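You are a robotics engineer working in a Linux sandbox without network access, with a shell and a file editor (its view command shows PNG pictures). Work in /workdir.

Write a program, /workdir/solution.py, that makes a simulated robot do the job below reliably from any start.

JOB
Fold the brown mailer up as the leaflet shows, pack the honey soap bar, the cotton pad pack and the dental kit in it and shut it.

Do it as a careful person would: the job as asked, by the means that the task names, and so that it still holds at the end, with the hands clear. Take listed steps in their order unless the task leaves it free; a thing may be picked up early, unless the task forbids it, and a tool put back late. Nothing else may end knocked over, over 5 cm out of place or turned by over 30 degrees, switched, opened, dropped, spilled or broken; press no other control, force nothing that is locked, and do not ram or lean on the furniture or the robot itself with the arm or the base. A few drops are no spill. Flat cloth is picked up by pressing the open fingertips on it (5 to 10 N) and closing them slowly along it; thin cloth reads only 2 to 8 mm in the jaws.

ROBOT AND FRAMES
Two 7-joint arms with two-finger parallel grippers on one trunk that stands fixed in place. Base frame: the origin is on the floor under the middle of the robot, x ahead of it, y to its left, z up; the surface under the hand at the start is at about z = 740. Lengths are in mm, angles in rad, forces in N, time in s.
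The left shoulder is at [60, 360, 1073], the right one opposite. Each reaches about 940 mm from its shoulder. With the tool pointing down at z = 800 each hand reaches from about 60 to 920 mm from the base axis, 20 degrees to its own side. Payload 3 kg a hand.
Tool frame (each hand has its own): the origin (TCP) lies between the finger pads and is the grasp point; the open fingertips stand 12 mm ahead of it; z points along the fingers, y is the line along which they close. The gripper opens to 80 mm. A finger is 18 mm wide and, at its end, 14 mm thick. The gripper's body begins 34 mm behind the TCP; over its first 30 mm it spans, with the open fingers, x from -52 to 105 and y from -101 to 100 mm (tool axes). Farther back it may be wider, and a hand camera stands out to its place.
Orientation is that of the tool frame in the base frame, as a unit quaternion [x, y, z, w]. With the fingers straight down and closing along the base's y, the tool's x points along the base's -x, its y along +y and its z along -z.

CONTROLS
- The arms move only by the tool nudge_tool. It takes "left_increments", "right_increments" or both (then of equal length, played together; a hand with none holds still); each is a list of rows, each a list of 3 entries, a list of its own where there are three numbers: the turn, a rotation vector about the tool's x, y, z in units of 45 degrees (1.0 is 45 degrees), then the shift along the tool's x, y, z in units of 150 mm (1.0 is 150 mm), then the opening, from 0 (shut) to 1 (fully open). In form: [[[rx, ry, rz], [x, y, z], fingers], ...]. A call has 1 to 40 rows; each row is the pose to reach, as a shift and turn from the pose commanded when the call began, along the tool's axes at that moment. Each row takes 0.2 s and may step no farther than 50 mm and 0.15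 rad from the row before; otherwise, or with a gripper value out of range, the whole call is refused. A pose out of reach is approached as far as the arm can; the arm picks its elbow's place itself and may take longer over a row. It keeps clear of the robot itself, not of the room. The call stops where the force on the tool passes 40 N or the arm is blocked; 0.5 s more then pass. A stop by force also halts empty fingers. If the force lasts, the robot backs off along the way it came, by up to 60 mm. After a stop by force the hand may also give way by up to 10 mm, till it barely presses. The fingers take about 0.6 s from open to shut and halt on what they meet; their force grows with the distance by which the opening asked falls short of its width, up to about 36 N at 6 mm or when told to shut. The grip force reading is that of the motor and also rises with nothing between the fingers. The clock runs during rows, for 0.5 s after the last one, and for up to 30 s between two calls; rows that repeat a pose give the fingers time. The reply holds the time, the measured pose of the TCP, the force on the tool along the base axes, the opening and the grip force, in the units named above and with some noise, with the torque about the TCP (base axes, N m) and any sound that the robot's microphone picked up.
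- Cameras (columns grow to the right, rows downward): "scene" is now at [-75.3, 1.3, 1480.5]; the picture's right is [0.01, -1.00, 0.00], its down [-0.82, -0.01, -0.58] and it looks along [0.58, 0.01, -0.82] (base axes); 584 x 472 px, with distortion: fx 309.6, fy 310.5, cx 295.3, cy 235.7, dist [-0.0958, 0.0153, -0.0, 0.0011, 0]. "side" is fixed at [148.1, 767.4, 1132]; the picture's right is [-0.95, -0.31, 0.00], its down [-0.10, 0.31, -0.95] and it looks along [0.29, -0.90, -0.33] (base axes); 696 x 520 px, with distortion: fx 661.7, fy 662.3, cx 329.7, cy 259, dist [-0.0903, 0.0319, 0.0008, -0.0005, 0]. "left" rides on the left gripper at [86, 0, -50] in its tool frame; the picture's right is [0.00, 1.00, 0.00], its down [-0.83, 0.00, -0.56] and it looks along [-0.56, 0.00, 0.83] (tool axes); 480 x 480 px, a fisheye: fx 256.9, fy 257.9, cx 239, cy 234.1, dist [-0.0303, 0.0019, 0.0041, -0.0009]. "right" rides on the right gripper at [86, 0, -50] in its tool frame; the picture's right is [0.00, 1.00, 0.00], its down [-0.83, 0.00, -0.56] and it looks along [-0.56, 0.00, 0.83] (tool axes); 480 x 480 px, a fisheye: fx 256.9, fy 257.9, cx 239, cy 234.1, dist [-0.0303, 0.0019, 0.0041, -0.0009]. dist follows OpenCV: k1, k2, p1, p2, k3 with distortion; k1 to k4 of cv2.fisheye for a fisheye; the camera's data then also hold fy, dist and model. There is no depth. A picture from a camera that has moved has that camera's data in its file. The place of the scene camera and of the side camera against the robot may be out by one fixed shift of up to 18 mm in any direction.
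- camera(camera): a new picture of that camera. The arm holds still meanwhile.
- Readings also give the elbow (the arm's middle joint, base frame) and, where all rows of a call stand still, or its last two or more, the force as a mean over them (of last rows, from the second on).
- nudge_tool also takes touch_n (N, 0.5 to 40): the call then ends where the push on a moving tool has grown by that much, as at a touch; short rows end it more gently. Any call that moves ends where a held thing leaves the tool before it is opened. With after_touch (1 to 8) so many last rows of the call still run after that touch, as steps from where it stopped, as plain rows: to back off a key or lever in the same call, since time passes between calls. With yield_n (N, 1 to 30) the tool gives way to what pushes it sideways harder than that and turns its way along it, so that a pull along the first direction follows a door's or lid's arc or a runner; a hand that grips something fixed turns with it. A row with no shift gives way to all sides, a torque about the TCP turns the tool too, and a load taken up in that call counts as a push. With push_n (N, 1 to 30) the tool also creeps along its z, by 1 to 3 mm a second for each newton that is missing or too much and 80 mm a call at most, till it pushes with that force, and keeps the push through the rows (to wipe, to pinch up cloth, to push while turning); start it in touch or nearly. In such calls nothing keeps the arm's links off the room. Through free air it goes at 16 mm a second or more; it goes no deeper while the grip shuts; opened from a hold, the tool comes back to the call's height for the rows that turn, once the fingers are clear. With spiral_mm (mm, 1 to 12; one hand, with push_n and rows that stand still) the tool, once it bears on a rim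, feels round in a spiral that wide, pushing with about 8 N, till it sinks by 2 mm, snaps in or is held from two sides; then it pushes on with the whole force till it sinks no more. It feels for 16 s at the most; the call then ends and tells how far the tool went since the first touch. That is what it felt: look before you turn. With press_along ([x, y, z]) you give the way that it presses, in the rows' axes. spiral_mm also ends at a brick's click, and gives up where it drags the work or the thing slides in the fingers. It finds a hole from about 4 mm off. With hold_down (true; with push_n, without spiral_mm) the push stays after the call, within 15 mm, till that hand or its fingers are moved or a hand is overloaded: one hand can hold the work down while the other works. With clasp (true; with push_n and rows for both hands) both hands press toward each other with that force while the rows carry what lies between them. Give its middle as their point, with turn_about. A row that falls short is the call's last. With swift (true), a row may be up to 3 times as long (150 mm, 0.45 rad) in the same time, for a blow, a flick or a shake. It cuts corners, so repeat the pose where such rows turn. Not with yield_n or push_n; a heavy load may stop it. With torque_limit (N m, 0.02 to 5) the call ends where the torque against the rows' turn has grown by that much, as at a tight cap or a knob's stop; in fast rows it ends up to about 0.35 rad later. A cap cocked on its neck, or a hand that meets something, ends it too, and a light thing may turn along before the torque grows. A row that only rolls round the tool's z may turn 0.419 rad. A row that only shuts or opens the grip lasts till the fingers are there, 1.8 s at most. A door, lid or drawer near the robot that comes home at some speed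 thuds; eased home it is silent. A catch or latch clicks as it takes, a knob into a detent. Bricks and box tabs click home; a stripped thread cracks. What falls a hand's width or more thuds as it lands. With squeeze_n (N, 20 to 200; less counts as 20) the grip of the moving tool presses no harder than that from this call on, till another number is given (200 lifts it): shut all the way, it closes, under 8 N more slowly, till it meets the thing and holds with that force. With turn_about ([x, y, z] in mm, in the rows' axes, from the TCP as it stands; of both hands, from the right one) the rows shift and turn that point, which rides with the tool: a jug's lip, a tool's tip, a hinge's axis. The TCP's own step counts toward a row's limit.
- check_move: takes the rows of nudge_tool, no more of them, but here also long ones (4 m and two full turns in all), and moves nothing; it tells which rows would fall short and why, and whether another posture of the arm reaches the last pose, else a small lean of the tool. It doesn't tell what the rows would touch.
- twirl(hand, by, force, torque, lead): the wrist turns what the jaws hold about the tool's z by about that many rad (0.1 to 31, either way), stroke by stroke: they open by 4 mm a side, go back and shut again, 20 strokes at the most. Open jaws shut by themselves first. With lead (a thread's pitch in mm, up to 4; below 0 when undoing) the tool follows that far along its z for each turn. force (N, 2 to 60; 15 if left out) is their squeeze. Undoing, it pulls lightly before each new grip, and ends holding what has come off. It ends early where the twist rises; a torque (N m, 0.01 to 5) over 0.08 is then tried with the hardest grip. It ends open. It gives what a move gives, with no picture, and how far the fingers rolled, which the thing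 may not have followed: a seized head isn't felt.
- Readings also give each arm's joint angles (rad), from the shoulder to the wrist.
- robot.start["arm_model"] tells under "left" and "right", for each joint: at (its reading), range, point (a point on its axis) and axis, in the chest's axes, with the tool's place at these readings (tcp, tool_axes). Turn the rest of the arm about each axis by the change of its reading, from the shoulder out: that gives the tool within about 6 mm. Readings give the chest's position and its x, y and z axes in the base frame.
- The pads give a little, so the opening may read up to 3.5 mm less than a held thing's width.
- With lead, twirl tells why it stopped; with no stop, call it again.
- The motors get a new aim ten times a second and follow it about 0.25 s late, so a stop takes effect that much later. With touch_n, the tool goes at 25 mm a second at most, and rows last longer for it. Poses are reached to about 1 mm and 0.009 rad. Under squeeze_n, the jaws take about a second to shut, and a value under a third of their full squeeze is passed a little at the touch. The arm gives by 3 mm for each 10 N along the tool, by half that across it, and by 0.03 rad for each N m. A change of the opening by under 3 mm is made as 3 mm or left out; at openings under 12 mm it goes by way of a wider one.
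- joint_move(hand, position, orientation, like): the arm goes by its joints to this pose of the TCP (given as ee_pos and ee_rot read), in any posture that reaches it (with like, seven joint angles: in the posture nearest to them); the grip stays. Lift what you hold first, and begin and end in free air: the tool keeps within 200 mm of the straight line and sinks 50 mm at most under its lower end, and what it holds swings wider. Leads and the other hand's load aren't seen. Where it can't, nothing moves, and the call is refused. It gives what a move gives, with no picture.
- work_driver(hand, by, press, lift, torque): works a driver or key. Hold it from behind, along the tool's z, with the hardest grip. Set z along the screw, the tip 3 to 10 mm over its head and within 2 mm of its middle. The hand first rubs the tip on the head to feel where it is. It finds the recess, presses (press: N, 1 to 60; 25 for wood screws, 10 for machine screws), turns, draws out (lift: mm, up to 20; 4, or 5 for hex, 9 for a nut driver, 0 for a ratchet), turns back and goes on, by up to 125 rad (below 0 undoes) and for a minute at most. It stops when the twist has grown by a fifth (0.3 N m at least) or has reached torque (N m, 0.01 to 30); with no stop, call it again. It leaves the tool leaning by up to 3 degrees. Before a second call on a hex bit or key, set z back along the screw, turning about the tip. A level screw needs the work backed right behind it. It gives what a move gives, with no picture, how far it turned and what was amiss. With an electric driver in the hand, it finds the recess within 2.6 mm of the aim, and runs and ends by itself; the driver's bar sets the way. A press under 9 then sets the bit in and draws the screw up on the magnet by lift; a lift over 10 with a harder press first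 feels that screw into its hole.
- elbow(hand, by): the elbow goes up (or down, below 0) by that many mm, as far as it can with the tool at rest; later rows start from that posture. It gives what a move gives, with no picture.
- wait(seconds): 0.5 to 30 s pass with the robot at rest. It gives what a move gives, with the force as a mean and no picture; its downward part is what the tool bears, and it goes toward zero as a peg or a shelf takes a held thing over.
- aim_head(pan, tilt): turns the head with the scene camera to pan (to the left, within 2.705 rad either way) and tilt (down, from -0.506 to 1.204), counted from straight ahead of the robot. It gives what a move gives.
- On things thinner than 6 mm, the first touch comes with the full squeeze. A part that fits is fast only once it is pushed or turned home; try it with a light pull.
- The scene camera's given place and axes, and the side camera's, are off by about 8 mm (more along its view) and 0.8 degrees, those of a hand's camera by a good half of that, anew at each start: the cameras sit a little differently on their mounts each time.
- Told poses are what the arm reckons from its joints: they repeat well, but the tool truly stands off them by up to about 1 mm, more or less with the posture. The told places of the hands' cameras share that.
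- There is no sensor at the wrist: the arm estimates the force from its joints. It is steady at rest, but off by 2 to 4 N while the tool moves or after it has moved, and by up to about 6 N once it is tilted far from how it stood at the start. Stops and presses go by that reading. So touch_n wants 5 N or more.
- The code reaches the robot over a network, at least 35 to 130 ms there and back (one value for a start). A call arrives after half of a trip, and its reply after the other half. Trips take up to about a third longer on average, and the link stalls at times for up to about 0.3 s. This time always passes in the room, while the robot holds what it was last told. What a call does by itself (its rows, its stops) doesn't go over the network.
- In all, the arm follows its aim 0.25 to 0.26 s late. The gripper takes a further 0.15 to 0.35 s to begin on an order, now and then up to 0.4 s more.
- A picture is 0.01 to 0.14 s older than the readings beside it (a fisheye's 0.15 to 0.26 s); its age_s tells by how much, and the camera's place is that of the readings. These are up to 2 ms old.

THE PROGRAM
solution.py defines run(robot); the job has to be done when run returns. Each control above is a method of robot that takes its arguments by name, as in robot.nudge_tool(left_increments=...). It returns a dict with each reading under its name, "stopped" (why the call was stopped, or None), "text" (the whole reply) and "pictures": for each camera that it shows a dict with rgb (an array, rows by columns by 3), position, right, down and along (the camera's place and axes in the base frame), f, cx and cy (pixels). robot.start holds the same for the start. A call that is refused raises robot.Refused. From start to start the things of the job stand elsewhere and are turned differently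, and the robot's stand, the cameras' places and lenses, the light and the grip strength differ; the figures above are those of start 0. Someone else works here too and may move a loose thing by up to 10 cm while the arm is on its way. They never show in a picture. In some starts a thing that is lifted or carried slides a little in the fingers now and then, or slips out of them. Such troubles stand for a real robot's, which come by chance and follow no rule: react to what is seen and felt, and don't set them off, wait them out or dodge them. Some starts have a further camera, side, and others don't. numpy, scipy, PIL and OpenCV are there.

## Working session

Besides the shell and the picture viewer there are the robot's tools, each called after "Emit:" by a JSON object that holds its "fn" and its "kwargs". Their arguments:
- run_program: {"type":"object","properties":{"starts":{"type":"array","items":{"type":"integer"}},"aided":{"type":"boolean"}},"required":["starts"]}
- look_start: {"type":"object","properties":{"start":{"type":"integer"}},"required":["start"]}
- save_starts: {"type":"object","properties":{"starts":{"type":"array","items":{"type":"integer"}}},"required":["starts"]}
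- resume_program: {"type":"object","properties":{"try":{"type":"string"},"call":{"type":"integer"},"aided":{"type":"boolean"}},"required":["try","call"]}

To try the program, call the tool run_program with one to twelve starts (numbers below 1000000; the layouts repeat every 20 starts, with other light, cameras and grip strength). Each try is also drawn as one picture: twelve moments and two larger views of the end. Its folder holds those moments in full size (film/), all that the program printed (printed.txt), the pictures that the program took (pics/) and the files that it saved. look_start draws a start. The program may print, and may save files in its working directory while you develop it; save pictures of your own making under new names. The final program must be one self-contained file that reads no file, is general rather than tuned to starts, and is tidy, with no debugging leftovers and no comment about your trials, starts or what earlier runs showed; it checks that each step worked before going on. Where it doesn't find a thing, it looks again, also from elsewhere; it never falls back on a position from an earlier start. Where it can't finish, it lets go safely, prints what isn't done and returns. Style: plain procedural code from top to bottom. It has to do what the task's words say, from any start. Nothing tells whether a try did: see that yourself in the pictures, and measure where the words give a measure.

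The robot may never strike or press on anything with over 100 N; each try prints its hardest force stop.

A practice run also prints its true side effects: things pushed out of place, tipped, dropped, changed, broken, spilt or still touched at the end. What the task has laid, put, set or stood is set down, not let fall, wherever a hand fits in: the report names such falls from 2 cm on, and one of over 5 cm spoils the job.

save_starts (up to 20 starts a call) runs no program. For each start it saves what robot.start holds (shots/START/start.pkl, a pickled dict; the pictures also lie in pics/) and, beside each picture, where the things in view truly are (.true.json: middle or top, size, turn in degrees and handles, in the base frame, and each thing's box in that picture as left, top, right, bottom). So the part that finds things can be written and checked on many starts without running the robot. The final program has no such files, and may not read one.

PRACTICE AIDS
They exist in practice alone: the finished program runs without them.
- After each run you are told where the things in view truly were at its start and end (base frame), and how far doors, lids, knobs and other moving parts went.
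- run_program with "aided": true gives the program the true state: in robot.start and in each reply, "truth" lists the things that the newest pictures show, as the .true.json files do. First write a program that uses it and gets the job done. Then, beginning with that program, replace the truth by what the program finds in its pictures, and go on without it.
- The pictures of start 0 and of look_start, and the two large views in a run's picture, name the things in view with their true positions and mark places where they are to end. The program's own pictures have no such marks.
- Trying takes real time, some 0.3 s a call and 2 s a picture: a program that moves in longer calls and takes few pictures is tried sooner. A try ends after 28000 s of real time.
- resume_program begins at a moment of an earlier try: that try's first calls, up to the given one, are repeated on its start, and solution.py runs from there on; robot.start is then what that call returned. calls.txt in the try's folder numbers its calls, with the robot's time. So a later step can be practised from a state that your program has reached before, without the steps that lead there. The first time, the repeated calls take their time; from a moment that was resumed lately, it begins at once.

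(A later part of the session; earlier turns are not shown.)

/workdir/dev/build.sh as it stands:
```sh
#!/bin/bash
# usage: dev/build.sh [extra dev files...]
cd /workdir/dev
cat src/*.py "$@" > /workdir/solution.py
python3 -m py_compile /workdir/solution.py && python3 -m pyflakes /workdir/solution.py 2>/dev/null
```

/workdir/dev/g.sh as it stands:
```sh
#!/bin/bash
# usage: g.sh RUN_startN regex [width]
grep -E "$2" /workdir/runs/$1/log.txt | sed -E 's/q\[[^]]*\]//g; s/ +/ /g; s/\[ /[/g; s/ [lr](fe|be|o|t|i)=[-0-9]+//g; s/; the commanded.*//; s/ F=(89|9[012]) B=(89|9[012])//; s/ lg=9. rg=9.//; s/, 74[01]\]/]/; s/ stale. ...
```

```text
truly, parts that move: brown mailer lid turns from 90 (shut) to 0 (open) degrees: -0 at the start, -72.4 to 91.5 on the way, 91.5 at the end; brown mailer tuck flap turns from 90 (shut) to 0 (open) degrees: -0 at the start, -0.2 to 123.3 on the way, 88.1 at the end; brown mailer right lid wing turns from 90 (shut) to 0 (open) degrees: 0 at the start, -1.1 to 156.3 on the way, 92.7 at the end; brown mailer back wall turns from 90 (shut) to 0 (open) degrees: -0 at the start, -0 to 138 on the way, 90.9 at the end; brown mailer right back ear turns from 90 (shut) to 0 (open) degrees: 0 at the start, 0 to 160.1 on the way, 89.5 at the end; brown mailer left lid wing turns from 90 (shut) to 0 (open) degrees: 0 at the start, -0.5 to 154.1 on the way, 91.4 at the end; brown mailer left back ear turns from 90 (shut) to 0 (open) degrees: 0 at the start, -0.5 to 157.5 on the way, 89.5 at the end; brown mailer right outer wall turns from 90 (shut) to 0 (open) degrees: -0 at the start, -0 to 90.4 on the way, 89.6 at the end

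start 201: the program ran to its end; ended at 998 s after 379 calls; force stops 0; side effects: none; picture: runs/092_start201/film.png
truly, at the start (base frame, mm): brown mailer middle [409.0, -165.0, 741.0], turned -62.0 degrees; honey soap bar middle [533.0, 259.0, 753.0], turned 152.0 degrees; brown mailer inside top [412.0, -164.0, 743.0], turned -62.0 degrees; cotton pad pack middle [482.0, 194.0, 752.0], turned 145.0 degrees; dental kit middle [436.0, 135.0, 752.0], turned 139.0 degrees; welcome goods tray middle [487.0, 200.0, 744.0], turned 142.0 degrees; brown mailer right lid wing middle [619.0, -181.0, 741.0], turned to 0.0 degrees (shut 90.0, open 0.0); brown mailer right back ear middle [543.0, -231.0, 741.0], turned to 0.0 degrees (shut 90.0, open 0.0); brown mailer left lid wing middle [515.0, 16.0, 741.0], turned to 0.0 degrees (shut 90.0, open 0.0); mailer leaflet middle [851.0, -133.0, 873.0], turned -70.0 degrees; brown mailer right inner wall middle [503.0, -344.0, 741.0], turned to 0.0 degrees (shut 90.0, open 0.0); brown mailer right wall top middle [486.0, -313.0, 741.0], turned to 0.0 degrees (shut 90.0, open 0.0); brown mailer right outer wall middle [469.0, -281.0, 741.0], turned to -0.0 degrees (shut 90.0, open 0.0); brown mailer left back ear middle [431.0, -18.0, 741.0], turned to 0.0 degrees (shut 90.0, open 0.0); brown mailer lid middle [567.0, -83.0, 741.0], turned to -0.0 degrees (shut 90.0, open 0.0); brown mailer back wall middle [488.0, -124.0, 741.0], turned to -0.0 degrees (shut 90.0, open 0.0)
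truly, at the end (base frame, mm): brown mailer middle [441.0, -116.0, 741.0], turned -86.0 degrees; honey soap bar middle [465.0, -70.0, 752.0], turned -88.0 degrees; brown mailer inside top [445.0, -116.0, 743.0], turned -86.0 degrees; cotton pad pack middle [471.0, -154.0, 751.0], turned -86.0 degrees; dental kit middle [430.0, -113.0, 751.0], turned -86.0 degrees; brown mailer left wall top middle [435.0, -21.0, 807.0], turned to 87.2 degrees (shut 90.0, open 0.0); brown mailer right wall top middle [448.0, -211.0, 807.0], turned to 88.4 degrees (shut 90.0, open 0.0); brown mailer left outer wall middle [435.0, -18.0, 774.0], turned to 89.6 degrees (shut 90.0, open 0.0); brown mailer left lid wing middle [437.0, -30.0, 780.0], turned to 91.9 degrees (shut 90.0, open 0.0); brown mailer right front ear middle [416.0, -213.0, 773.0], turned to 89.5 degrees (shut 90.0, open 0.0); brown mailer right outer wall middle [448.0, -215.0, 774.0], turned to 89.6 degrees (shut 90.0, open 0.0); brown mailer left inner wall middle [435.0, -25.0, 775.0], turned to 92.1 degrees (shut 90.0, open 0.0); brown mailer left front ear middle [403.0, -24.0, 773.0], turned to 89.5 degrees (shut 90.0, open 0.0); brown mailer right lid wing middle [449.0, -202.0, 780.0], turned to 93.0 degrees (shut 90.0, open 0.0); brown mailer right inner wall middle [448.0, -208.0, 775.0], turned to 90.9 degrees (shut 90.0, open 0.0); brown mailer left back ear middle [466.0, -19.0, 772.0], turned to 89.5 degrees (shut 90.0, open 0.0)
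truly, parts that move: brown mailer right lid wing turns from 90 (shut) to 0 (open) degrees: 0 at the start, -1.1 to 156.9 on the way, 93 at the end; brown mailer right back ear turns from 90 (shut) to 0 (open) degrees: 0 at the start, 0 to 159.7 on the way, 89.5 at the end; brown mailer left lid wing turns from 90 (shut) to 0 (open) degrees: 0 at the start, -0.8 to 155.3 on the way, 91.9 at the end; brown mailer right inner wall turns from 90 (shut) to 0 (open) degrees: 0 at the start, 0 to 106.3 on the way, 90.9 at the end; brown mailer right wall top turns from 90 (shut) to 0 (open) degrees: 0 at the start, 0 to 97.9 on the way, 88.4 at the end; brown mailer right outer wall turns from 90 (shut) to 0 (open) degrees: -0 at the start, -0.1 to 90.3 on the way, 89.6 at the end; brown mailer left back ear turns from 90 (shut) to 0 (open) degrees: 0 at the start, -0.4 to 159.5 on the way, 89.5 at the end; brown mailer lid turns from 90 (shut) to 0 (open) degrees: -0 at the start, -73.7 to 91.5 on the way, 91.5 at the end
```

```bash
cd /workdir; rm -rf dev/src_092; cp -r dev/src dev/src_092; for n in 189 190 191 192 193 195 196 197 198 199 200 201; do echo "== $n $(grep -h INJECT runs/092_start$n/log.txt)"; dev/g.sh 092_start$n '^## (Broken|Not|LOOK.*(tuck|press|dental))' 200 | sed -E 's/ c[0-9]+ t[0-9]+//; s/M\[.*q [0-9. ]+//'; done
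```

```text
== 189 ## INJECT kind 1
## Broken off (pack the cotton pad pack): the cotton pad pack is not where it was.
## Broken off (pack the dental kit): row 5 (left hand): the held thing left the tool
## LOOK28 pack the dental kit: L=-42 T=52 soap[-36 32 12]y0t0 pad[38 30 11]y-1t0 kit[-323 -43 12]y50t0
## LOOK32 pack the dental kit: L=-41 T=52 soap[-36 33 12]y0t0 pad[38 31 11]y-1t0 kit[-5 -11 11]y0t0
## LOOK37 put the tuck flap in: L=45 T=64 soap[-36 32 12]y0t0 pad[42 31 11]y-1t0 kit[-4 -10 11]y0t0
## LOOK38 put the tuck flap in: L=86 T=93 soap[-37 32 12]y0t0 pad[42 32 11]y-1t0 kit[-4 -10 11]y0t0
## LOOK39 press the lid home: L=92 T=88 soap[-37 32 12]y0t0 pad[42 32 11]y-1t0 kit[-4 -10 11]y0t0
== 190 ## INJECT kind 3
## Broken off (pack the dental kit): the dental kit is not where it was.
## LOOK22 pack the dental kit: L=-42 T=52 soap[-38 33 12]y0t0 pad[39 32 11]y0t0 kit[-432 79 12]y-13t0
## LOOK26 pack the dental kit: L=-41 T=52 soap[-38 34 12]y0t0 pad[39 33 11]y0t0 kit[-4 -11 11]y0t0
## LOOK30 put the tuck flap in: L=85 T=94 soap[-40 22 12]y2t0 pad[40 26 11]y0t0 kit[-3 -14 11]y2t0
## LOOK31 press the lid home: L=91 T=88 soap[-40 22 12]y2t0 pad[40 26 11]y0t0 kit[-3 -14 11]y2t0
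== 191 ## INJECT kind 0
## LOOK23 pack the dental kit: L=-40 T=52 soap[-32 28 12]y0t0 pad[39 28 11]y0t0 kit[-4 -11 11]y1t0
## LOOK28 put the tuck flap in: L=46 T=63 soap[-35 27 12]y1t0 pad[42 27 11]y-1t0 kit[-5 -14 11]y1t0
## LOOK29 put the tuck flap in: L=86 T=93 soap[-37 27 12]y0t0 pad[43 28 11]y-1t0 kit[-5 -15 11]y1t0
## LOOK30 press the lid home: L=92 T=88 soap[-37 27 12]y0t0 pad[42 28 11]y-1t0 kit[-6 -15 11]y1t0
== 192 ## INJECT kind 3
## Broken off (pack the dental kit): the fingers have landed on something beside the dental kit.
## LOOK23 pack the dental kit: L=-42 T=52 soap[-38 30 12]y2t0 pad[38 31 11]y0t0 kit[-412 -58 12]y-25t0
## LOOK27 pack the dental kit: L=-41 T=52 soap[-37 30 12]y2t0 pad[38 30 11]y0t0 kit[-6 -12 11]y1t0
## LOOK31 put the tuck flap in: L=86 T=94 soap[-38 29 12]y1t0 pad[41 26 11]y-2t0 kit[-5 -13 11]y0t0
## LOOK32 press the lid home: L=91 T=88 soap[-38 28 12]y2t0 pad[40 27 11]y-2t0 kit[-6 -13 11]y0t0
== 193 ## INJECT kind 3
## LOOK23 pack the dental kit: L=-40 T=52 soap[-36 32 12]y0t0 pad[36 32 11]y0t0 kit[-5 -10 11]y-1t0
## LOOK27 put the tuck flap in: L=85 T=94 soap[-35 34 12]y0t0 pad[38 30 11]y-2t0 kit[-5 -7 11]y-1t0
## LOOK28 press the lid home: L=91 T=88 soap[-35 34 12]y0t0 pad[38 30 11]y-2t0 kit[-5 -7 11]y-1t0
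== 195 ## INJECT kind 1
## LOOK23 pack the dental kit: L=-40 T=52 soap[-39 31 12]y0t0 pad[37 32 11]y1t0 kit[-6 -12 11]y-1t0
## LOOK28 put the tuck flap in: L=45 T=65 soap[-39 28 12]y0t0 pad[39 26 11]y-3t0 kit[-3 -12 11]y-1t0
## LOOK29 put the tuck flap in: L=86 T=94 soap[-41 28 12]y-1t0 pad[39 25 11]y-3t0 kit[-4 -14 11]y-1t0
## LOOK30 press the lid home: L=92 T=88 soap[-42 28 12]y-1t0 pad[38 25 11]y-3t0 kit[-5 -14 11]y-1t0
== 196 ## INJECT kind 2
## LOOK23 pack the dental kit: L=-41 T=52 soap[-36 32 12]y0t0 pad[37 31 11]y0t0 kit[-6 -12 11]y-1t0
## LOOK28 put the tuck flap in: L=86 T=93 soap[-35 33 12]y0t0 pad[41 33 11]y0t0 kit[-4 -9 11]y-1t0
## LOOK29 press the lid home: L=91 T=88 soap[-35 32 12]y0t0 pad[41 32 11]y0t0 kit[-4 -10 11]y-1t0
== 197 ## INJECT kind 3
## LOOK23 pack the dental kit: L=-42 T=51 soap[-38 30 12]y0t0 pad[37 30 11]y0t0 kit[-4 -12 11]y0t0
## LOOK28 put the tuck flap in: L=85 T=94 soap[-37 31 12]y0t0 pad[41 32 11]y-1t0 kit[-1 -9 11]y-1t0
## LOOK29 press the lid home: L=92 T=88 soap[-37 31 12]y0t0 pad[41 32 11]y-1t0 kit[-1 -9 11]y-1t0
== 198 ## INJECT kind 0
## LOOK23 pack the dental kit: L=-41 T=52 soap[-36 30 13]y2t0 pad[38 30 12]y0t0 kit[-4 -11 12]y0t0
## LOOK28 put the tuck flap in: L=46 T=62 soap[-35 32 13]y0t0 pad[42 31 12]y-2t0 kit[-3 -8 12]y-2t0
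## LOOK29 put the tuck flap in: L=88 T=92 soap[-37 30 13]y1t0 pad[42 31 12]y0t0 kit[-3 -10 12]y-1t0
## LOOK30 press the lid home: L=91 T=88 soap[-38 30 13]y1t0 pad[41 31 12]y0t0 kit[-3 -10 12]y-1t0
== 199 ## INJECT kind 0
## LOOK23 pack the dental kit: L=-42 T=51 soap[-36 29 12]y1t0 pad[39 29 11]y0t0 kit[-3 -11 11]y1t0
## LOOK28 put the tuck flap in: L=45 T=64 soap[-36 29 12]y1t0 pad[42 29 11]y0t0 kit[-3 -11 11]y0t0
## LOOK29 put the tuck flap in: L=87 T=92 soap[-39 28 12]y0t0 pad[43 30 11]y1t0 kit[-3 -13 11]y0t0
## LOOK30 press the lid home: L=91 T=88 soap[-39 28 12]y0t0 pad[43 30 11]y1t0 kit[-2 -12 11]y0t0
== 200 ## INJECT kind 1
## LOOK23 pack the dental kit: L=-41 T=52 soap[-39 32 12]y0t0 pad[36 33 11]y0t0 kit[-4 -11 11]y0t0
## LOOK28 put the tuck flap in: L=46 T=63 soap[-43 24 12]y-3t0 pad[38 24 11]y-1t0 kit[-4 -15 11]y0t0
## LOOK29 put the tuck flap in: L=86 T=93 soap[-46 23 12]y-4t0 pad[37 25 11]y0t0 kit[-5 -16 11]y0t0
## LOOK30 press the lid home: L=92 T=88 soap[-46 24 12]y-4t0 pad[37 25 11]y0t0 kit[-5 -16 11]y0t0
== 201 ## INJECT kind 0
## Broken off (pack the cotton pad pack): the cotton pad pack is not where it was.
## LOOK28 pack the dental kit: L=-41 T=52 soap[-41 32 12]y1t0 pad[36 33 11]y1t0 kit[-6 -11 11]y1t0
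## LOOK33 put the tuck flap in: L=45 T=64 soap[-43 26 12]y-1t0 pad[39 26 11]y-1t0 kit[-4 -11 11]y0t0
## LOOK34 put the tuck flap in: L=86 T=93 soap[-44 27 12]y-2t0 pad[40 27 11]y0t0 kit[-4 -11 11]y0t0
## LOOK35 press the lid home: L=92 T=88 soap[-44 27 12]y-2t0 pad[40 27 11]y0t0 kit[-4 -11 11]y0t0
```

```bash
cd /workdir; dev/build.sh; awk 'length>120' solution.py | wc -l; wc -l solution.py; grep -n -E "truth|pickle|open\(|LOG|TODO" solution.py; cp solution.py dev/clean_093.py; sed -n '/^def hold_rim/,/^def press_lid/p' solution.py; dev/g.sh 092_start192 'take_good|good dental' 200 | tail -14
```

```text
0
1608 solution.py
def hold_rim():
    """Press on the outer edge of the left wall, clear of the wing that comes down inside it. Returns the way back."""
    def on_rim(out, up):
        return at((-SIDE_X - 3 - out, 0, WALL_HEIGHT + up), outward('left', 0, 40), 64)

    move({'left': [on_rim(70, 80), on_rim(0, 30), on_rim(0, 7)]})
    touch_down('left', 14)
    move({'left': [shifted('left', (0, 0, -3))] * 3})
    return [on_rim(0, 10), on_rim(70, 80)]


def stand_behind():
    """Set the open fingers behind the back wall as a stop, leaning clear of the other hand. Returns the way back."""
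    way = [at((x, WALL_Y + HALF + gap, z), ry(-22) @ leaning(Y, lean), 80, FLANK)
           for x, gap, z, lean in ((-170, 20, 170, 20), (-45, 20, 120, 38), (-45, 12, 42, 38), (-45, 0, 42, 38))]
    move({'left': way})
    return way[-2::-1]


def shut_lid(trial):
    """Hold lid and tuck flap as a V between the fingertips and swing them in till the flap is behind the wall.

    The flap's spring would push the light box away, so the left hand steadies the box meanwhile: from behind
    where the lid is low enough to leave room for that, and otherwise from the side.
    """
    lid, tuck = S['fold']['lid'], S['fold']['tuck']

    def on_tuck(lid, tuck, tilt, opening, gap=0.):
        point = lid_edge(lid) + rx(lid + tuck) @ (0, HALF + gap, 44)
        return at(point, rx(tilt) @ outward('right'), opening, (0, opening / 2, 12))

    def on_lid(lid, tilt, opening):
        point = LID_HINGE + rx(lid) @ (0, HALF, LID_LENGTH - 56)
        return at(point, rx(tilt) @ outward('right'), opening, (0, -opening / 2, 12))

    def vee(lid, tuck):
        _, y, z = (0, HALF, -56) - rx(tuck) @ (0, HALF, 44)
        return lid, tuck, lid + np.degrees(np.arctan2(z, y)), np.hypot(y, z)

    def swing(*keys):
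        return {'right': [on_tuck(*key) for key in between(keys, 5)]}

    tilt = lid + tuck - 104
    start, way_back = (46, stand_behind()) if lid > 25 else (lid + 6, hold_rim())
    move({'right': [on_tuck(lid, tuck, angle, 80, gap)
                    for angle, gap in ((max(tilt, -10), 80), (tilt, 40), (tilt, 6))]})
    move(swing((lid, tuck, tilt, 80), (start + 3, max(tuck, 90), start - 42, 80)), step=6)
    move(swing((start + 3, max(tuck, 90), start - 42, 80), (*vee(start, 108)[:3], 74)), step=6)
    move(swing((*vee(start, 108)[:3], 74), vee(start, 112)), step=6)
    move(swing(vee(start, 112), vee(start, 122)), step=6)
    wait(5)
    move(swing(vee(start, 122), vee((start + 52) / 2, 119), vee(52, 119)), step=8)
    if blocked('right', swing(vee(52, 119), vee(62, 119))['right'], 4, 9):
        raise Stopped('the tuck flap meets the front wall')
    move({'left': way_back}, step=20)
    for keys in ([(62, *vee(62, 119)[2:]), (65, 14, 60)], [(65, 14, 60), (68, 10, 70), (70, 8, 80)]):
        move({'right': [on_lid(*key) for key in between(keys, 3)]}, step=4)
    blocked('right', [on_lid(angle, 8, 80) for angle in between([70, 88], 9)], 2, 14)
    move({'right': [shifted('right', (0, 0, 12)), shifted('right', (0, 0, 90))]}, step=10)


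def press_lid(trial):
good dental kit 3 [-1.6 -1.1 0.6] (array([351.4, 276.9, 754.6, 69.3]), 28.0)
good dental kit 3 [-1.6 -1.1 0.6] (array([351.4, 276.9, 754.6, 69.3]), 28.0)
good dental kit 3 [-1.6 -1.1 0.6] (array([351.4, 276.9, 754.6, 69.3]), 28.0)
good dental kit 3 [-1.6 -1.1 0.6] (array([351.4, 276.9, 754.6, 69.3]), 28.0)
262 t685 take_good:1458 pack:1483 |l [-445 -43 122] F[-1 2 0] w52 L=-42 T=52 M[440, -129] y-86 t0 
good dental kit 1 [-1.2 -0.6 0.7] (array([351.8, 277.4, 754.7, 69.4]), 28.0)
264 t687 take_good:1458 pack:1483 |l [-445 -42 53] F[-1 0 0] w52 L=-42 T=52 M[440, -129] y-86 t0 
good dental kit 1 [-0.9 -0. 0.3] (array([352.1, 278. , 754.3, 69.2]), 28.0)
266 t689 take_good:1458 pack:1483 |l [-445 -42 27] F[-1 2 0] w52 L=-42 T=52 M[440, -129] y-86 t0 
267 t691 take_good:1459 pack:1483 |l [-445 -42 13] F[0 2 0] w52 L=-42 T=52 M[440, -129] y-86 t0 
good dental kit 1 [-0. 2.3 0.9] (array([353. , 280.3, 754.9, 69.2]), 28.0)
269 t694 set_fingers:282 take_good:1466 pack:1483 |l [-445 -42 13] F[0 2 0] w28 L=-42 T=52 M[440, -129] y-86 t0 
good dental kit 3 [-0.2 0. 1.1] (array([426.8, -124. , 754.1, 94.9]), 28.0)
good dental kit 3 [-0.2 0. 1.1] (array([426.8, -124. , 754.1, 94.9]), 28.0)
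```

Emit:
{"fn": "run_program", "kwargs": {"starts": [202,203,204,205,206,207,208,209,210,211,212,214]}}

```text
start 202: the program ran to its end; ended at 903 s after 346 calls; force stops 2, the hardest at 40 N; side effects: none; picture: runs/093_start202/film.png
truly, at the start (base frame, mm): brown mailer middle [403.0, -296.0, 741.0], turned -85.0 degrees; honey soap bar middle [514.0, 89.0, 753.0], turned 104.0 degrees; brown mailer inside top [407.0, -296.0, 743.0], turned -85.0 degrees; cotton pad pack middle [431.0, 82.0, 752.0], turned 98.0 degrees; dental kit middle [357.0, 77.0, 752.0], turned 92.0 degrees; welcome goods tray middle [439.0, 83.0, 744.0], turned 94.0 degrees; brown mailer right back ear middle [502.0, -408.0, 741.0], turned to 0.0 degrees (shut 90.0, open 0.0); brown mailer back wall middle [492.0, -288.0, 741.0], turned to -0.0 degrees (shut 90.0, open 0.0); brown mailer right outer wall middle [415.0, -427.0, 741.0], turned to -0.0 degrees (shut 90.0, open 0.0); brown mailer left inner wall middle [384.0, -95.0, 741.0], turned to 0.0 degrees (shut 90.0, open 0.0); brown mailer right lid wing middle [591.0, -390.0, 741.0], turned to 0.0 degrees (shut 90.0, open 0.0); brown mailer lid middle [580.0, -280.0, 741.0], turned to -0.0 degrees (shut 90.0, open 0.0); brown mailer right wall top middle [418.0, -463.0, 741.0], turned to 0.0 degrees (shut 90.0, open 0.0); brown mailer left wall top middle [387.0, -130.0, 741.0], turned to 0.0 degrees (shut 90.0, open 0.0); brown mailer right inner wall middle [422.0, -498.0, 741.0], turned to 0.0 degrees (shut 90.0, open 0.0); brown mailer left back ear middle [480.0, -168.0, 741.0], turned to 0.0 degrees (shut 90.0, open 0.0)
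truly, at the end (base frame, mm): brown mailer middle [425.0, -126.0, 741.0], turned -86.0 degrees; honey soap bar middle [454.0, -88.0, 752.0], turned 93.0 degrees; brown mailer inside top [429.0, -125.0, 743.0], turned -86.0 degrees; cotton pad pack middle [458.0, -166.0, 751.0], turned 93.0 degrees; dental kit middle [408.0, -122.0, 751.0], turned 97.0 degrees; brown mailer left wall top middle [419.0, -31.0, 807.0], turned to 89.0 degrees (shut 90.0, open 0.0); brown mailer right wall top middle [432.0, -221.0, 807.0], turned to 88.7 degrees (shut 90.0, open 0.0); welcome goods tray middle [439.0, 83.0, 744.0], turned 94.0 degrees; brown mailer left outer wall middle [419.0, -27.0, 774.0], turned to 89.6 degrees (shut 90.0, open 0.0); brown mailer left lid wing middle [421.0, -40.0, 780.0], turned to 93.0 degrees (shut 90.0, open 0.0); brown mailer right front ear middle [400.0, -223.0, 773.0], turned to 89.5 degrees (shut 90.0, open 0.0); brown mailer right outer wall middle [432.0, -224.0, 774.0], turned to 89.6 degrees (shut 90.0, open 0.0); brown mailer left front ear middle [387.0, -33.0, 773.0], turned to 89.5 degrees (shut 90.0, open 0.0); brown mailer left inner wall middle [419.0, -34.0, 775.0], turned to 90.3 degrees (shut 90.0, open 0.0); brown mailer right lid wing middle [433.0, -211.0, 780.0], turned to 92.5 degrees (shut 90.0, open 0.0); brown mailer right inner wall middle [432.0, -217.0, 775.0], turned to 90.7 degrees (shut 90.0, open 0.0)
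truly, parts that move: brown mailer right back ear turns from 90 (shut) to 0 (open) degrees: 0 at the start, 0 to 159.9 on the way, 89.5 at the end; brown mailer back wall turns from 90 (shut) to 0 (open) degrees: -0 at the start, -0 to 137.4 on the way, 91 at the end; brown mailer right outer wall turns from 90 (shut) to 0 (open) degrees: -0 at the start, -0 to 90.1 on the way, 89.6 at the end; brown mailer left inner wall turns from 90 (shut) to 0 (open) degrees: 0 at the start, 0 to 104.7 on the way, 90.3 at the end; brown mailer right lid wing turns from 90 (shut) to 0 (open) degrees: 0 at the start, -0.7 to 156 on the way, 92.5 at the end; brown mailer lid turns from 90 (shut) to 0 (open) degrees: -0 at the start, -74.4 to 91.4 on the way, 91.4 at the end; brown mailer right wall top turns from 90 (shut) to 0 (open) degrees: 0 at the start, 0 to 98.1 on the way, 88.7 at the end; brown mailer left wall top turns from 90 (shut) to 0 (open) degrees: 0 at the start, 0 to 98 on the way, 89 at the end
Broken off (slide the mailer within reach): stopped in row 13 (right hand): the force on the tool passed its limit at 40 N (the readings are from after the stop); the commanded pose is now the measured one.
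The mailer is folded, packed and shut.

start 203: the program ran to its end; ended at 877 s after 333 calls; force stops 1, the hardest at 45 N; side effects: none; picture: runs/093_start203/film.png
truly, at the start (base frame, mm): brown mailer middle [557.0, -254.0, 741.0], turned -83.0 degrees; honey soap bar middle [725.0, 81.0, 753.0], turned 105.0 degrees; brown mailer inside top [561.0, -253.0, 743.0], turned -83.0 degrees; cotton pad pack middle [642.0, 73.0, 752.0], turned 99.0 degrees; dental kit middle [568.0, 66.0, 752.0], turned 93.0 degrees; welcome goods tray middle [650.0, 74.0, 744.0], turned 95.0 degrees; brown mailer front wall middle [468.0, -265.0, 741.0], turned to 0.0 degrees (shut 90.0, open 0.0); brown mailer right front ear middle [484.0, -384.0, 741.0], turned to -0.0 degrees (shut 90.0, open 0.0); brown mailer left front ear middle [454.0, -145.0, 741.0], turned to -0.0 degrees (shut 90.0, open 0.0); brown mailer right outer wall middle [573.0, -384.0, 741.0], turned to -0.0 degrees (shut 90.0, open 0.0); brown mailer left outer wall middle [541.0, -124.0, 741.0], turned to -0.0 degrees (shut 90.0, open 0.0); brown mailer back wall middle [647.0, -243.0, 741.0], turned to -0.0 degrees (shut 90.0, open 0.0); brown mailer right wall top middle [578.0, -419.0, 741.0], turned to 0.0 degrees (shut 90.0, open 0.0); brown mailer left wall top middle [537.0, -88.0, 741.0], turned to 0.0 degrees (shut 90.0, open 0.0); brown mailer right back ear middle [660.0, -362.0, 741.0], turned to 0.0 degrees (shut 90.0, open 0.0); brown mailer left back ear middle [630.0, -123.0, 741.0], turned to 0.0 degrees (shut 90.0, open 0.0)
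truly, at the end (base frame, mm): brown mailer middle [449.0, -130.0, 741.0], turned -86.0 degrees; honey soap bar middle [473.0, -92.0, 752.0], turned 91.0 degrees; brown mailer inside top [453.0, -130.0, 743.0], turned -86.0 degrees; cotton pad pack middle [478.0, -169.0, 751.0], turned 93.0 degrees; dental kit middle [436.0, -127.0, 751.0], turned 94.0 degrees; brown mailer right wall top middle [456.0, -225.0, 807.0], turned to 88.7 degrees (shut 90.0, open 0.0); brown mailer left wall top middle [443.0, -35.0, 807.0], turned to 88.4 degrees (shut 90.0, open 0.0); brown mailer right front ear middle [423.0, -227.0, 773.0], turned to 89.5 degrees (shut 90.0, open 0.0); brown mailer right outer wall middle [456.0, -228.0, 774.0], turned to 89.6 degrees (shut 90.0, open 0.0); brown mailer left outer wall middle [442.0, -32.0, 774.0], turned to 89.6 degrees (shut 90.0, open 0.0); brown mailer right lid wing middle [456.0, -216.0, 780.0], turned to 91.9 degrees (shut 90.0, open 0.0); brown mailer left lid wing middle [445.0, -44.0, 780.0], turned to 92.7 degrees (shut 90.0, open 0.0); brown mailer right inner wall middle [455.0, -221.0, 775.0], turned to 90.7 degrees (shut 90.0, open 0.0); brown mailer left front ear middle [410.0, -37.0, 773.0], turned to 89.5 degrees (shut 90.0, open 0.0); brown mailer left inner wall middle [443.0, -39.0, 775.0], turned to 91.0 degrees (shut 90.0, open 0.0); brown mailer left back ear middle [474.0, -33.0, 772.0], turned to 89.5 degrees (shut 90.0, open 0.0)
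truly, parts that move: brown mailer front wall turns from 90 (shut) to 0 (open) degrees: 0 at the start, -37.3 to 119.7 on the way, 89.4 at the end; brown mailer right front ear turns from 90 (shut) to 0 (open) degrees: -0 at the start, -0 to 160.6 on the way, 89.5 at the end; brown mailer left front ear turns from 90 (shut) to 0 (open) degrees: -0 at the start, -0 to 156.9 on the way, 89.5 at the end; brown mailer right outer wall turns from 90 (shut) to 0 (open) degrees: -0 at the start, -0.1 to 90.1 on the way, 89.6 at the end; brown mailer left outer wall turns from 90 (shut) to 0 (open) degrees: -0 at the start, -2.4 to 90.3 on the way, 89.6 at the end; brown mailer back wall turns from 90 (shut) to 0 (open) degrees: -0 at the start, -0 to 137.7 on the way, 90.9 at the end; brown mailer right wall top turns from 90 (shut) to 0 (open) degrees: 0 at the start, 0 to 97.8 on the way, 88.7 at the end; brown mailer left wall top turns from 90 (shut) to 0 (open) degrees: 0 at the start, 0 to 98.7 on the way, 88.4 at the end
Broken off (crease the left side): stopped in row 12 (left hand): the force on the tool passed its limit at 45 N (the readings are from after the stop); the commanded pose is now the measured one.
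The mailer is folded, packed and shut.

start 204: the program ran to its end; ended at 898 s after 331 calls; force stops 1, the hardest at 40 N; side effects: none; picture: runs/093_start204/film.png
truly, at the start (base frame, mm): brown mailer middle [509.0, -272.0, 741.0], turned -71.0 degrees; honey soap bar middle [676.0, 138.0, 753.0], turned 124.0 degrees; brown mailer inside top [513.0, -270.0, 743.0], turned -71.0 degrees; cotton pad pack middle [599.0, 104.0, 752.0], turned 117.0 degrees; dental kit middle [532.0, 75.0, 752.0], turned 111.0 degrees; welcome goods tray middle [607.0, 108.0, 744.0], turned 114.0 degrees; brown mailer front wall middle [424.0, -301.0, 741.0], turned to 0.0 degrees (shut 90.0, open 0.0); brown mailer back wall middle [594.0, -242.0, 741.0], turned to -0.0 degrees (shut 90.0, open 0.0); brown mailer left outer wall middle [466.0, -148.0, 741.0], turned to -0.0 degrees (shut 90.0, open 0.0); brown mailer left front ear middle [385.0, -187.0, 741.0], turned to -0.0 degrees (shut 90.0, open 0.0); brown mailer left back ear middle [553.0, -129.0, 741.0], turned to 0.0 degrees (shut 90.0, open 0.0); brown mailer left wall top middle [454.0, -114.0, 741.0], turned to 0.0 degrees (shut 90.0, open 0.0); brown mailer right outer wall middle [552.0, -395.0, 741.0], turned to -0.0 degrees (shut 90.0, open 0.0); brown mailer right front ear middle [465.0, -415.0, 741.0], turned to -0.0 degrees (shut 90.0, open 0.0); brown mailer right back ear middle [632.0, -356.0, 741.0], turned to 0.0 degrees (shut 90.0, open 0.0); brown mailer lid middle [677.0, -213.0, 741.0], turned to -0.0 degrees (shut 90.0, open 0.0)
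truly, at the end (base frame, mm): brown mailer middle [423.0, -133.0, 741.0], turned -85.0 degrees; honey soap bar middle [445.0, -92.0, 752.0], turned 94.0 degrees; brown mailer inside top [427.0, -132.0, 743.0], turned -85.0 degrees; cotton pad pack middle [453.0, -169.0, 751.0], turned 93.0 degrees; dental kit middle [410.0, -128.0, 751.0], turned 95.0 degrees; brown mailer left wall top middle [415.0, -38.0, 807.0], turned to 89.1 degrees (shut 90.0, open 0.0); brown mailer right wall top middle [432.0, -227.0, 807.0], turned to 88.3 degrees (shut 90.0, open 0.0); brown mailer left outer wall middle [415.0, -35.0, 774.0], turned to 89.6 degrees (shut 90.0, open 0.0); brown mailer right front ear middle [400.0, -230.0, 773.0], turned to 89.5 degrees (shut 90.0, open 0.0); brown mailer left lid wing middle [417.0, -47.0, 780.0], turned to 93.7 degrees (shut 90.0, open 0.0); brown mailer right outer wall middle [432.0, -231.0, 774.0], turned to 89.6 degrees (shut 90.0, open 0.0); brown mailer left inner wall middle [415.0, -42.0, 775.0], turned to 90.2 degrees (shut 90.0, open 0.0); brown mailer right lid wing middle [432.0, -219.0, 780.0], turned to 91.5 degrees (shut 90.0, open 0.0); brown mailer left front ear middle [383.0, -41.0, 773.0], turned to 89.5 degrees (shut 90.0, open 0.0); brown mailer right inner wall middle [432.0, -224.0, 775.0], turned to 91.1 degrees (shut 90.0, open 0.0); brown mailer left back ear middle [446.0, -35.0, 772.0], turned to 89.5 degrees (shut 90.0, open 0.0)
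truly, parts that move: brown mailer front wall turns from 90 (shut) to 0 (open) degrees: 0 at the start, -36.8 to 117.6 on the way, 89.4 at the end; brown mailer back wall turns from 90 (shut) to 0 (open) degrees: -0 at the start, -0 to 137.6 on the way, 91 at the end; brown mailer left outer wall turns from 90 (shut) to 0 (open) degrees: -0 at the start, -2.3 to 90.3 on the way, 89.6 at the end; brown mailer left front ear turns from 90 (shut) to 0 (open) degrees: -0 at the start, -0 to 160.7 on the way, 89.5 at the end; brown mailer left back ear turns from 90 (shut) to 0 (open) degrees: 0 at the start, -0.4 to 159.3 on the way, 89.5 at the end; brown mailer left wall top turns from 90 (shut) to 0 (open) degrees: 0 at the start, 0 to 98 on the way, 89.1 at the end; brown mailer right outer wall turns from 90 (shut) to 0 (open) degrees: -0 at the start, -0.1 to 90.2 on the way, 89.6 at the end; brown mailer right front ear turns from 90 (shut) to 0 (open) degrees: -0 at the start, -0 to 157 on the way, 89.5 at the end
The mailer is folded, packed and shut.

start 205: the program ran to its end; ended at 923 s after 347 calls; force stops 0; side effects: none; picture: runs/093_start205/film.png
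truly, at the start (base frame, mm): brown mailer middle [519.0, -173.0, 741.0], turned -116.0 degrees; honey soap bar middle [422.0, 258.0, 753.0], turned -107.0 degrees; brown mailer inside top [522.0, -175.0, 743.0], turned -116.0 degrees; cotton pad pack middle [496.0, 220.0, 752.0], turned -113.0 degrees; dental kit middle [562.0, 187.0, 752.0], turned -119.0 degrees; welcome goods tray middle [489.0, 224.0, 744.0], turned -117.0 degrees; brown mailer back wall middle [600.0, -213.0, 741.0], turned to -0.0 degrees (shut 90.0, open 0.0); brown mailer left outer wall middle [577.0, -56.0, 741.0], turned to -0.0 degrees (shut 90.0, open 0.0); brown mailer left back ear middle [652.0, -105.0, 741.0], turned to 0.0 degrees (shut 90.0, open 0.0); brown mailer front wall middle [439.0, -133.0, 741.0], turned to 0.0 degrees (shut 90.0, open 0.0); brown mailer left wall top middle [593.0, -24.0, 741.0], turned to 0.0 degrees (shut 90.0, open 0.0); brown mailer left front ear middle [493.0, -26.0, 741.0], turned to -0.0 degrees (shut 90.0, open 0.0); brown mailer lid middle [679.0, -253.0, 741.0], turned to -0.0 degrees (shut 90.0, open 0.0); brown mailer left inner wall middle [609.0, 8.0, 741.0], turned to 0.0 degrees (shut 90.0, open 0.0); brown mailer right outer wall middle [460.0, -290.0, 741.0], turned to -0.0 degrees (shut 90.0, open 0.0); brown mailer right back ear middle [544.0, -320.0, 741.0], turned to 0.0 degrees (shut 90.0, open 0.0)
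truly, at the end (base frame, mm): brown mailer middle [426.0, -117.0, 741.0], turned -86.0 degrees; honey soap bar middle [455.0, -81.0, 752.0], turned -86.0 degrees; brown mailer inside top [430.0, -117.0, 743.0], turned -86.0 degrees; cotton pad pack middle [459.0, -156.0, 751.0], turned -87.0 degrees; dental kit middle [416.0, -113.0, 751.0], turned -87.0 degrees; brown mailer left wall top middle [419.0, -22.0, 807.0], turned to 87.9 degrees (shut 90.0, open 0.0); brown mailer right wall top middle [432.0, -212.0, 807.0], turned to 87.2 degrees (shut 90.0, open 0.0); brown mailer left outer wall middle [419.0, -19.0, 774.0], turned to 89.6 degrees (shut 90.0, open 0.0); brown mailer right front ear middle [400.0, -215.0, 773.0], turned to 89.5 degrees (shut 90.0, open 0.0); brown mailer left lid wing middle [421.0, -32.0, 780.0], turned to 93.7 degrees (shut 90.0, open 0.0); brown mailer right outer wall middle [432.0, -216.0, 774.0], turned to 89.6 degrees (shut 90.0, open 0.0); brown mailer left front ear middle [387.0, -25.0, 773.0], turned to 89.5 degrees (shut 90.0, open 0.0); brown mailer left inner wall middle [419.0, -26.0, 775.0], turned to 91.5 degrees (shut 90.0, open 0.0); brown mailer right lid wing middle [433.0, -204.0, 780.0], turned to 91.4 degrees (shut 90.0, open 0.0); brown mailer right inner wall middle [432.0, -209.0, 775.0], turned to 92.1 degrees (shut 90.0, open 0.0); brown mailer left back ear middle [450.0, -20.0, 772.0], turned to 89.5 degrees (shut 90.0, open 0.0)
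truly, parts that move: brown mailer back wall turns from 90 (shut) to 0 (open) degrees: -0 at the start, -0 to 137.5 on the way, 91.1 at the end; brown mailer left outer wall turns from 90 (shut) to 0 (open) degrees: -0 at the start, -2.3 to 90.3 on the way, 89.6 at the end; brown mailer left back ear turns from 90 (shut) to 0 (open) degrees: 0 at the start, -0.3 to 159.8 on the way, 89.5 at the end; brown mailer front wall turns from 90 (shut) to 0 (open) degrees: 0 at the start, -36.5 to 120.2 on the way, 89.3 at the end; brown mailer left wall top turns from 90 (shut) to 0 (open) degrees: 0 at the start, 0 to 97.9 on the way, 87.9 at the end; brown mailer left front ear turns from 90 (shut) to 0 (open) degrees: -0 at the start, -0 to 159.9 on the way, 89.5 at the end; brown mailer lid turns from 90 (shut) to 0 (open) degrees: -0 at the start, -72.7 to 91.2 on the way, 91.2 at the end; brown mailer left inner wall turns from 90 (shut) to 0 (open) degrees: 0 at the start, 0 to 110.4 on the way, 91.5 at the end
Broken off (pack the dental kit): stopped in row 4 (left hand): the held thing left the tool; the commanded pose is now the measured one.
The mailer is folded, packed and shut.

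start 206: the program ran to its end; ended at 886 s after 327 calls; force stops 0; side effects: none; picture: runs/093_start206/film.png
truly, at the start (base frame, mm): brown mailer middle [553.0, -139.0, 741.0], turned -65.0 degrees; honey soap bar middle [607.0, 151.0, 753.0], turned 36.0 degrees; brown mailer inside top [556.0, -138.0, 743.0], turned -65.0 degrees; cotton pad pack middle [570.0, 225.0, 752.0], turned 29.0 degrees; dental kit middle [538.0, 292.0, 752.0], turned 24.0 degrees; brown mailer front wall middle [471.0, -178.0, 741.0], turned to 0.0 degrees (shut 90.0, open 0.0); brown mailer right front ear middle [524.0, -286.0, 741.0], turned to -0.0 degrees (shut 90.0, open 0.0); brown mailer right outer wall middle [608.0, -258.0, 741.0], turned to -0.0 degrees (shut 90.0, open 0.0); welcome goods tray middle [574.0, 218.0, 744.0], turned 26.0 degrees; brown mailer right wall top middle [624.0, -290.0, 741.0], turned to 0.0 degrees (shut 90.0, open 0.0); brown mailer back wall middle [634.0, -101.0, 741.0], turned to -0.0 degrees (shut 90.0, open 0.0); brown mailer right back ear middle [684.0, -211.0, 741.0], turned to 0.0 degrees (shut 90.0, open 0.0); brown mailer right inner wall middle [639.0, -322.0, 741.0], turned to 0.0 degrees (shut 90.0, open 0.0); brown mailer left front ear middle [421.0, -68.0, 741.0], turned to -0.0 degrees (shut 90.0, open 0.0); brown mailer left outer wall middle [497.0, -21.0, 741.0], turned to -0.0 degrees (shut 90.0, open 0.0); brown mailer left back ear middle [582.0, 7.0, 741.0], turned to 0.0 degrees (shut 90.0, open 0.0)
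truly, at the end (base frame, mm): brown mailer middle [425.0, -120.0, 741.0], turned -85.0 degrees; honey soap bar middle [450.0, -80.0, 752.0], turned 95.0 degrees; brown mailer inside top [429.0, -120.0, 743.0], turned -85.0 degrees; cotton pad pack middle [459.0, -160.0, 751.0], turned 95.0 degrees; dental kit middle [414.0, -111.0, 751.0], turned 97.0 degrees; brown mailer left wall top middle [416.0, -25.0, 807.0], turned to 88.4 degrees (shut 90.0, open 0.0); brown mailer right wall top middle [434.0, -215.0, 807.0], turned to 89.8 degrees (shut 90.0, open 0.0); brown mailer left outer wall middle [416.0, -22.0, 774.0], turned to 89.6 degrees (shut 90.0, open 0.0); brown mailer right front ear middle [402.0, -218.0, 773.0], turned to 89.5 degrees (shut 90.0, open 0.0); brown mailer left lid wing middle [418.0, -34.0, 780.0], turned to 91.8 degrees (shut 90.0, open 0.0); brown mailer right outer wall middle [435.0, -218.0, 774.0], turned to 89.6 degrees (shut 90.0, open 0.0); brown mailer left inner wall middle [417.0, -29.0, 775.0], turned to 90.9 degrees (shut 90.0, open 0.0); brown mailer right lid wing middle [434.0, -206.0, 780.0], turned to 92.1 degrees (shut 90.0, open 0.0); brown mailer left front ear middle [384.0, -29.0, 773.0], turned to 89.5 degrees (shut 90.0, open 0.0); brown mailer right inner wall middle [434.0, -211.0, 775.0], turned to 89.6 degrees (shut 90.0, open 0.0); brown mailer left back ear middle [447.0, -23.0, 772.0], turned to 89.5 degrees (shut 90.0, open 0.0)
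truly, parts that move: brown mailer front wall turns from 90 (shut) to 0 (open) degrees: 0 at the start, -38.5 to 118.8 on the way, 89.4 at the end; brown mailer right front ear turns from 90 (shut) to 0 (open) degrees: -0 at the start, -0 to 159.8 on the way, 89.5 at the end; brown mailer right outer wall turns from 90 (shut) to 0 (open) degrees: -0 at the start, -0 to 90.1 on the way, 89.6 at the end; brown mailer right wall top turns from 90 (shut) to 0 (open) degrees: 0 at the start, 0 to 97.6 on the way, 89.8 at the end; brown mailer back wall turns from 90 (shut) to 0 (open) degrees: -0 at the start, -0 to 138 on the way, 91 at the end; brown mailer right back ear turns from 90 (shut) to 0 (open) degrees: 0 at the start, 0 to 161.2 on the way, 89.5 at the end; brown mailer right inner wall turns from 90 (shut) to 0 (open) degrees: 0 at the start, 0 to 100.6 on the way, 89.6 at the end; brown mailer left front ear turns from 90 (shut) to 0 (open) degrees: -0 at the start, -0 to 159.3 on the way, 89.5 at the end
The mailer is folded, packed and shut.

start 207: the program ran to its end; ended at 960 s after 375 calls; force stops 0; side effects: none; picture: runs/093_start207/film.png
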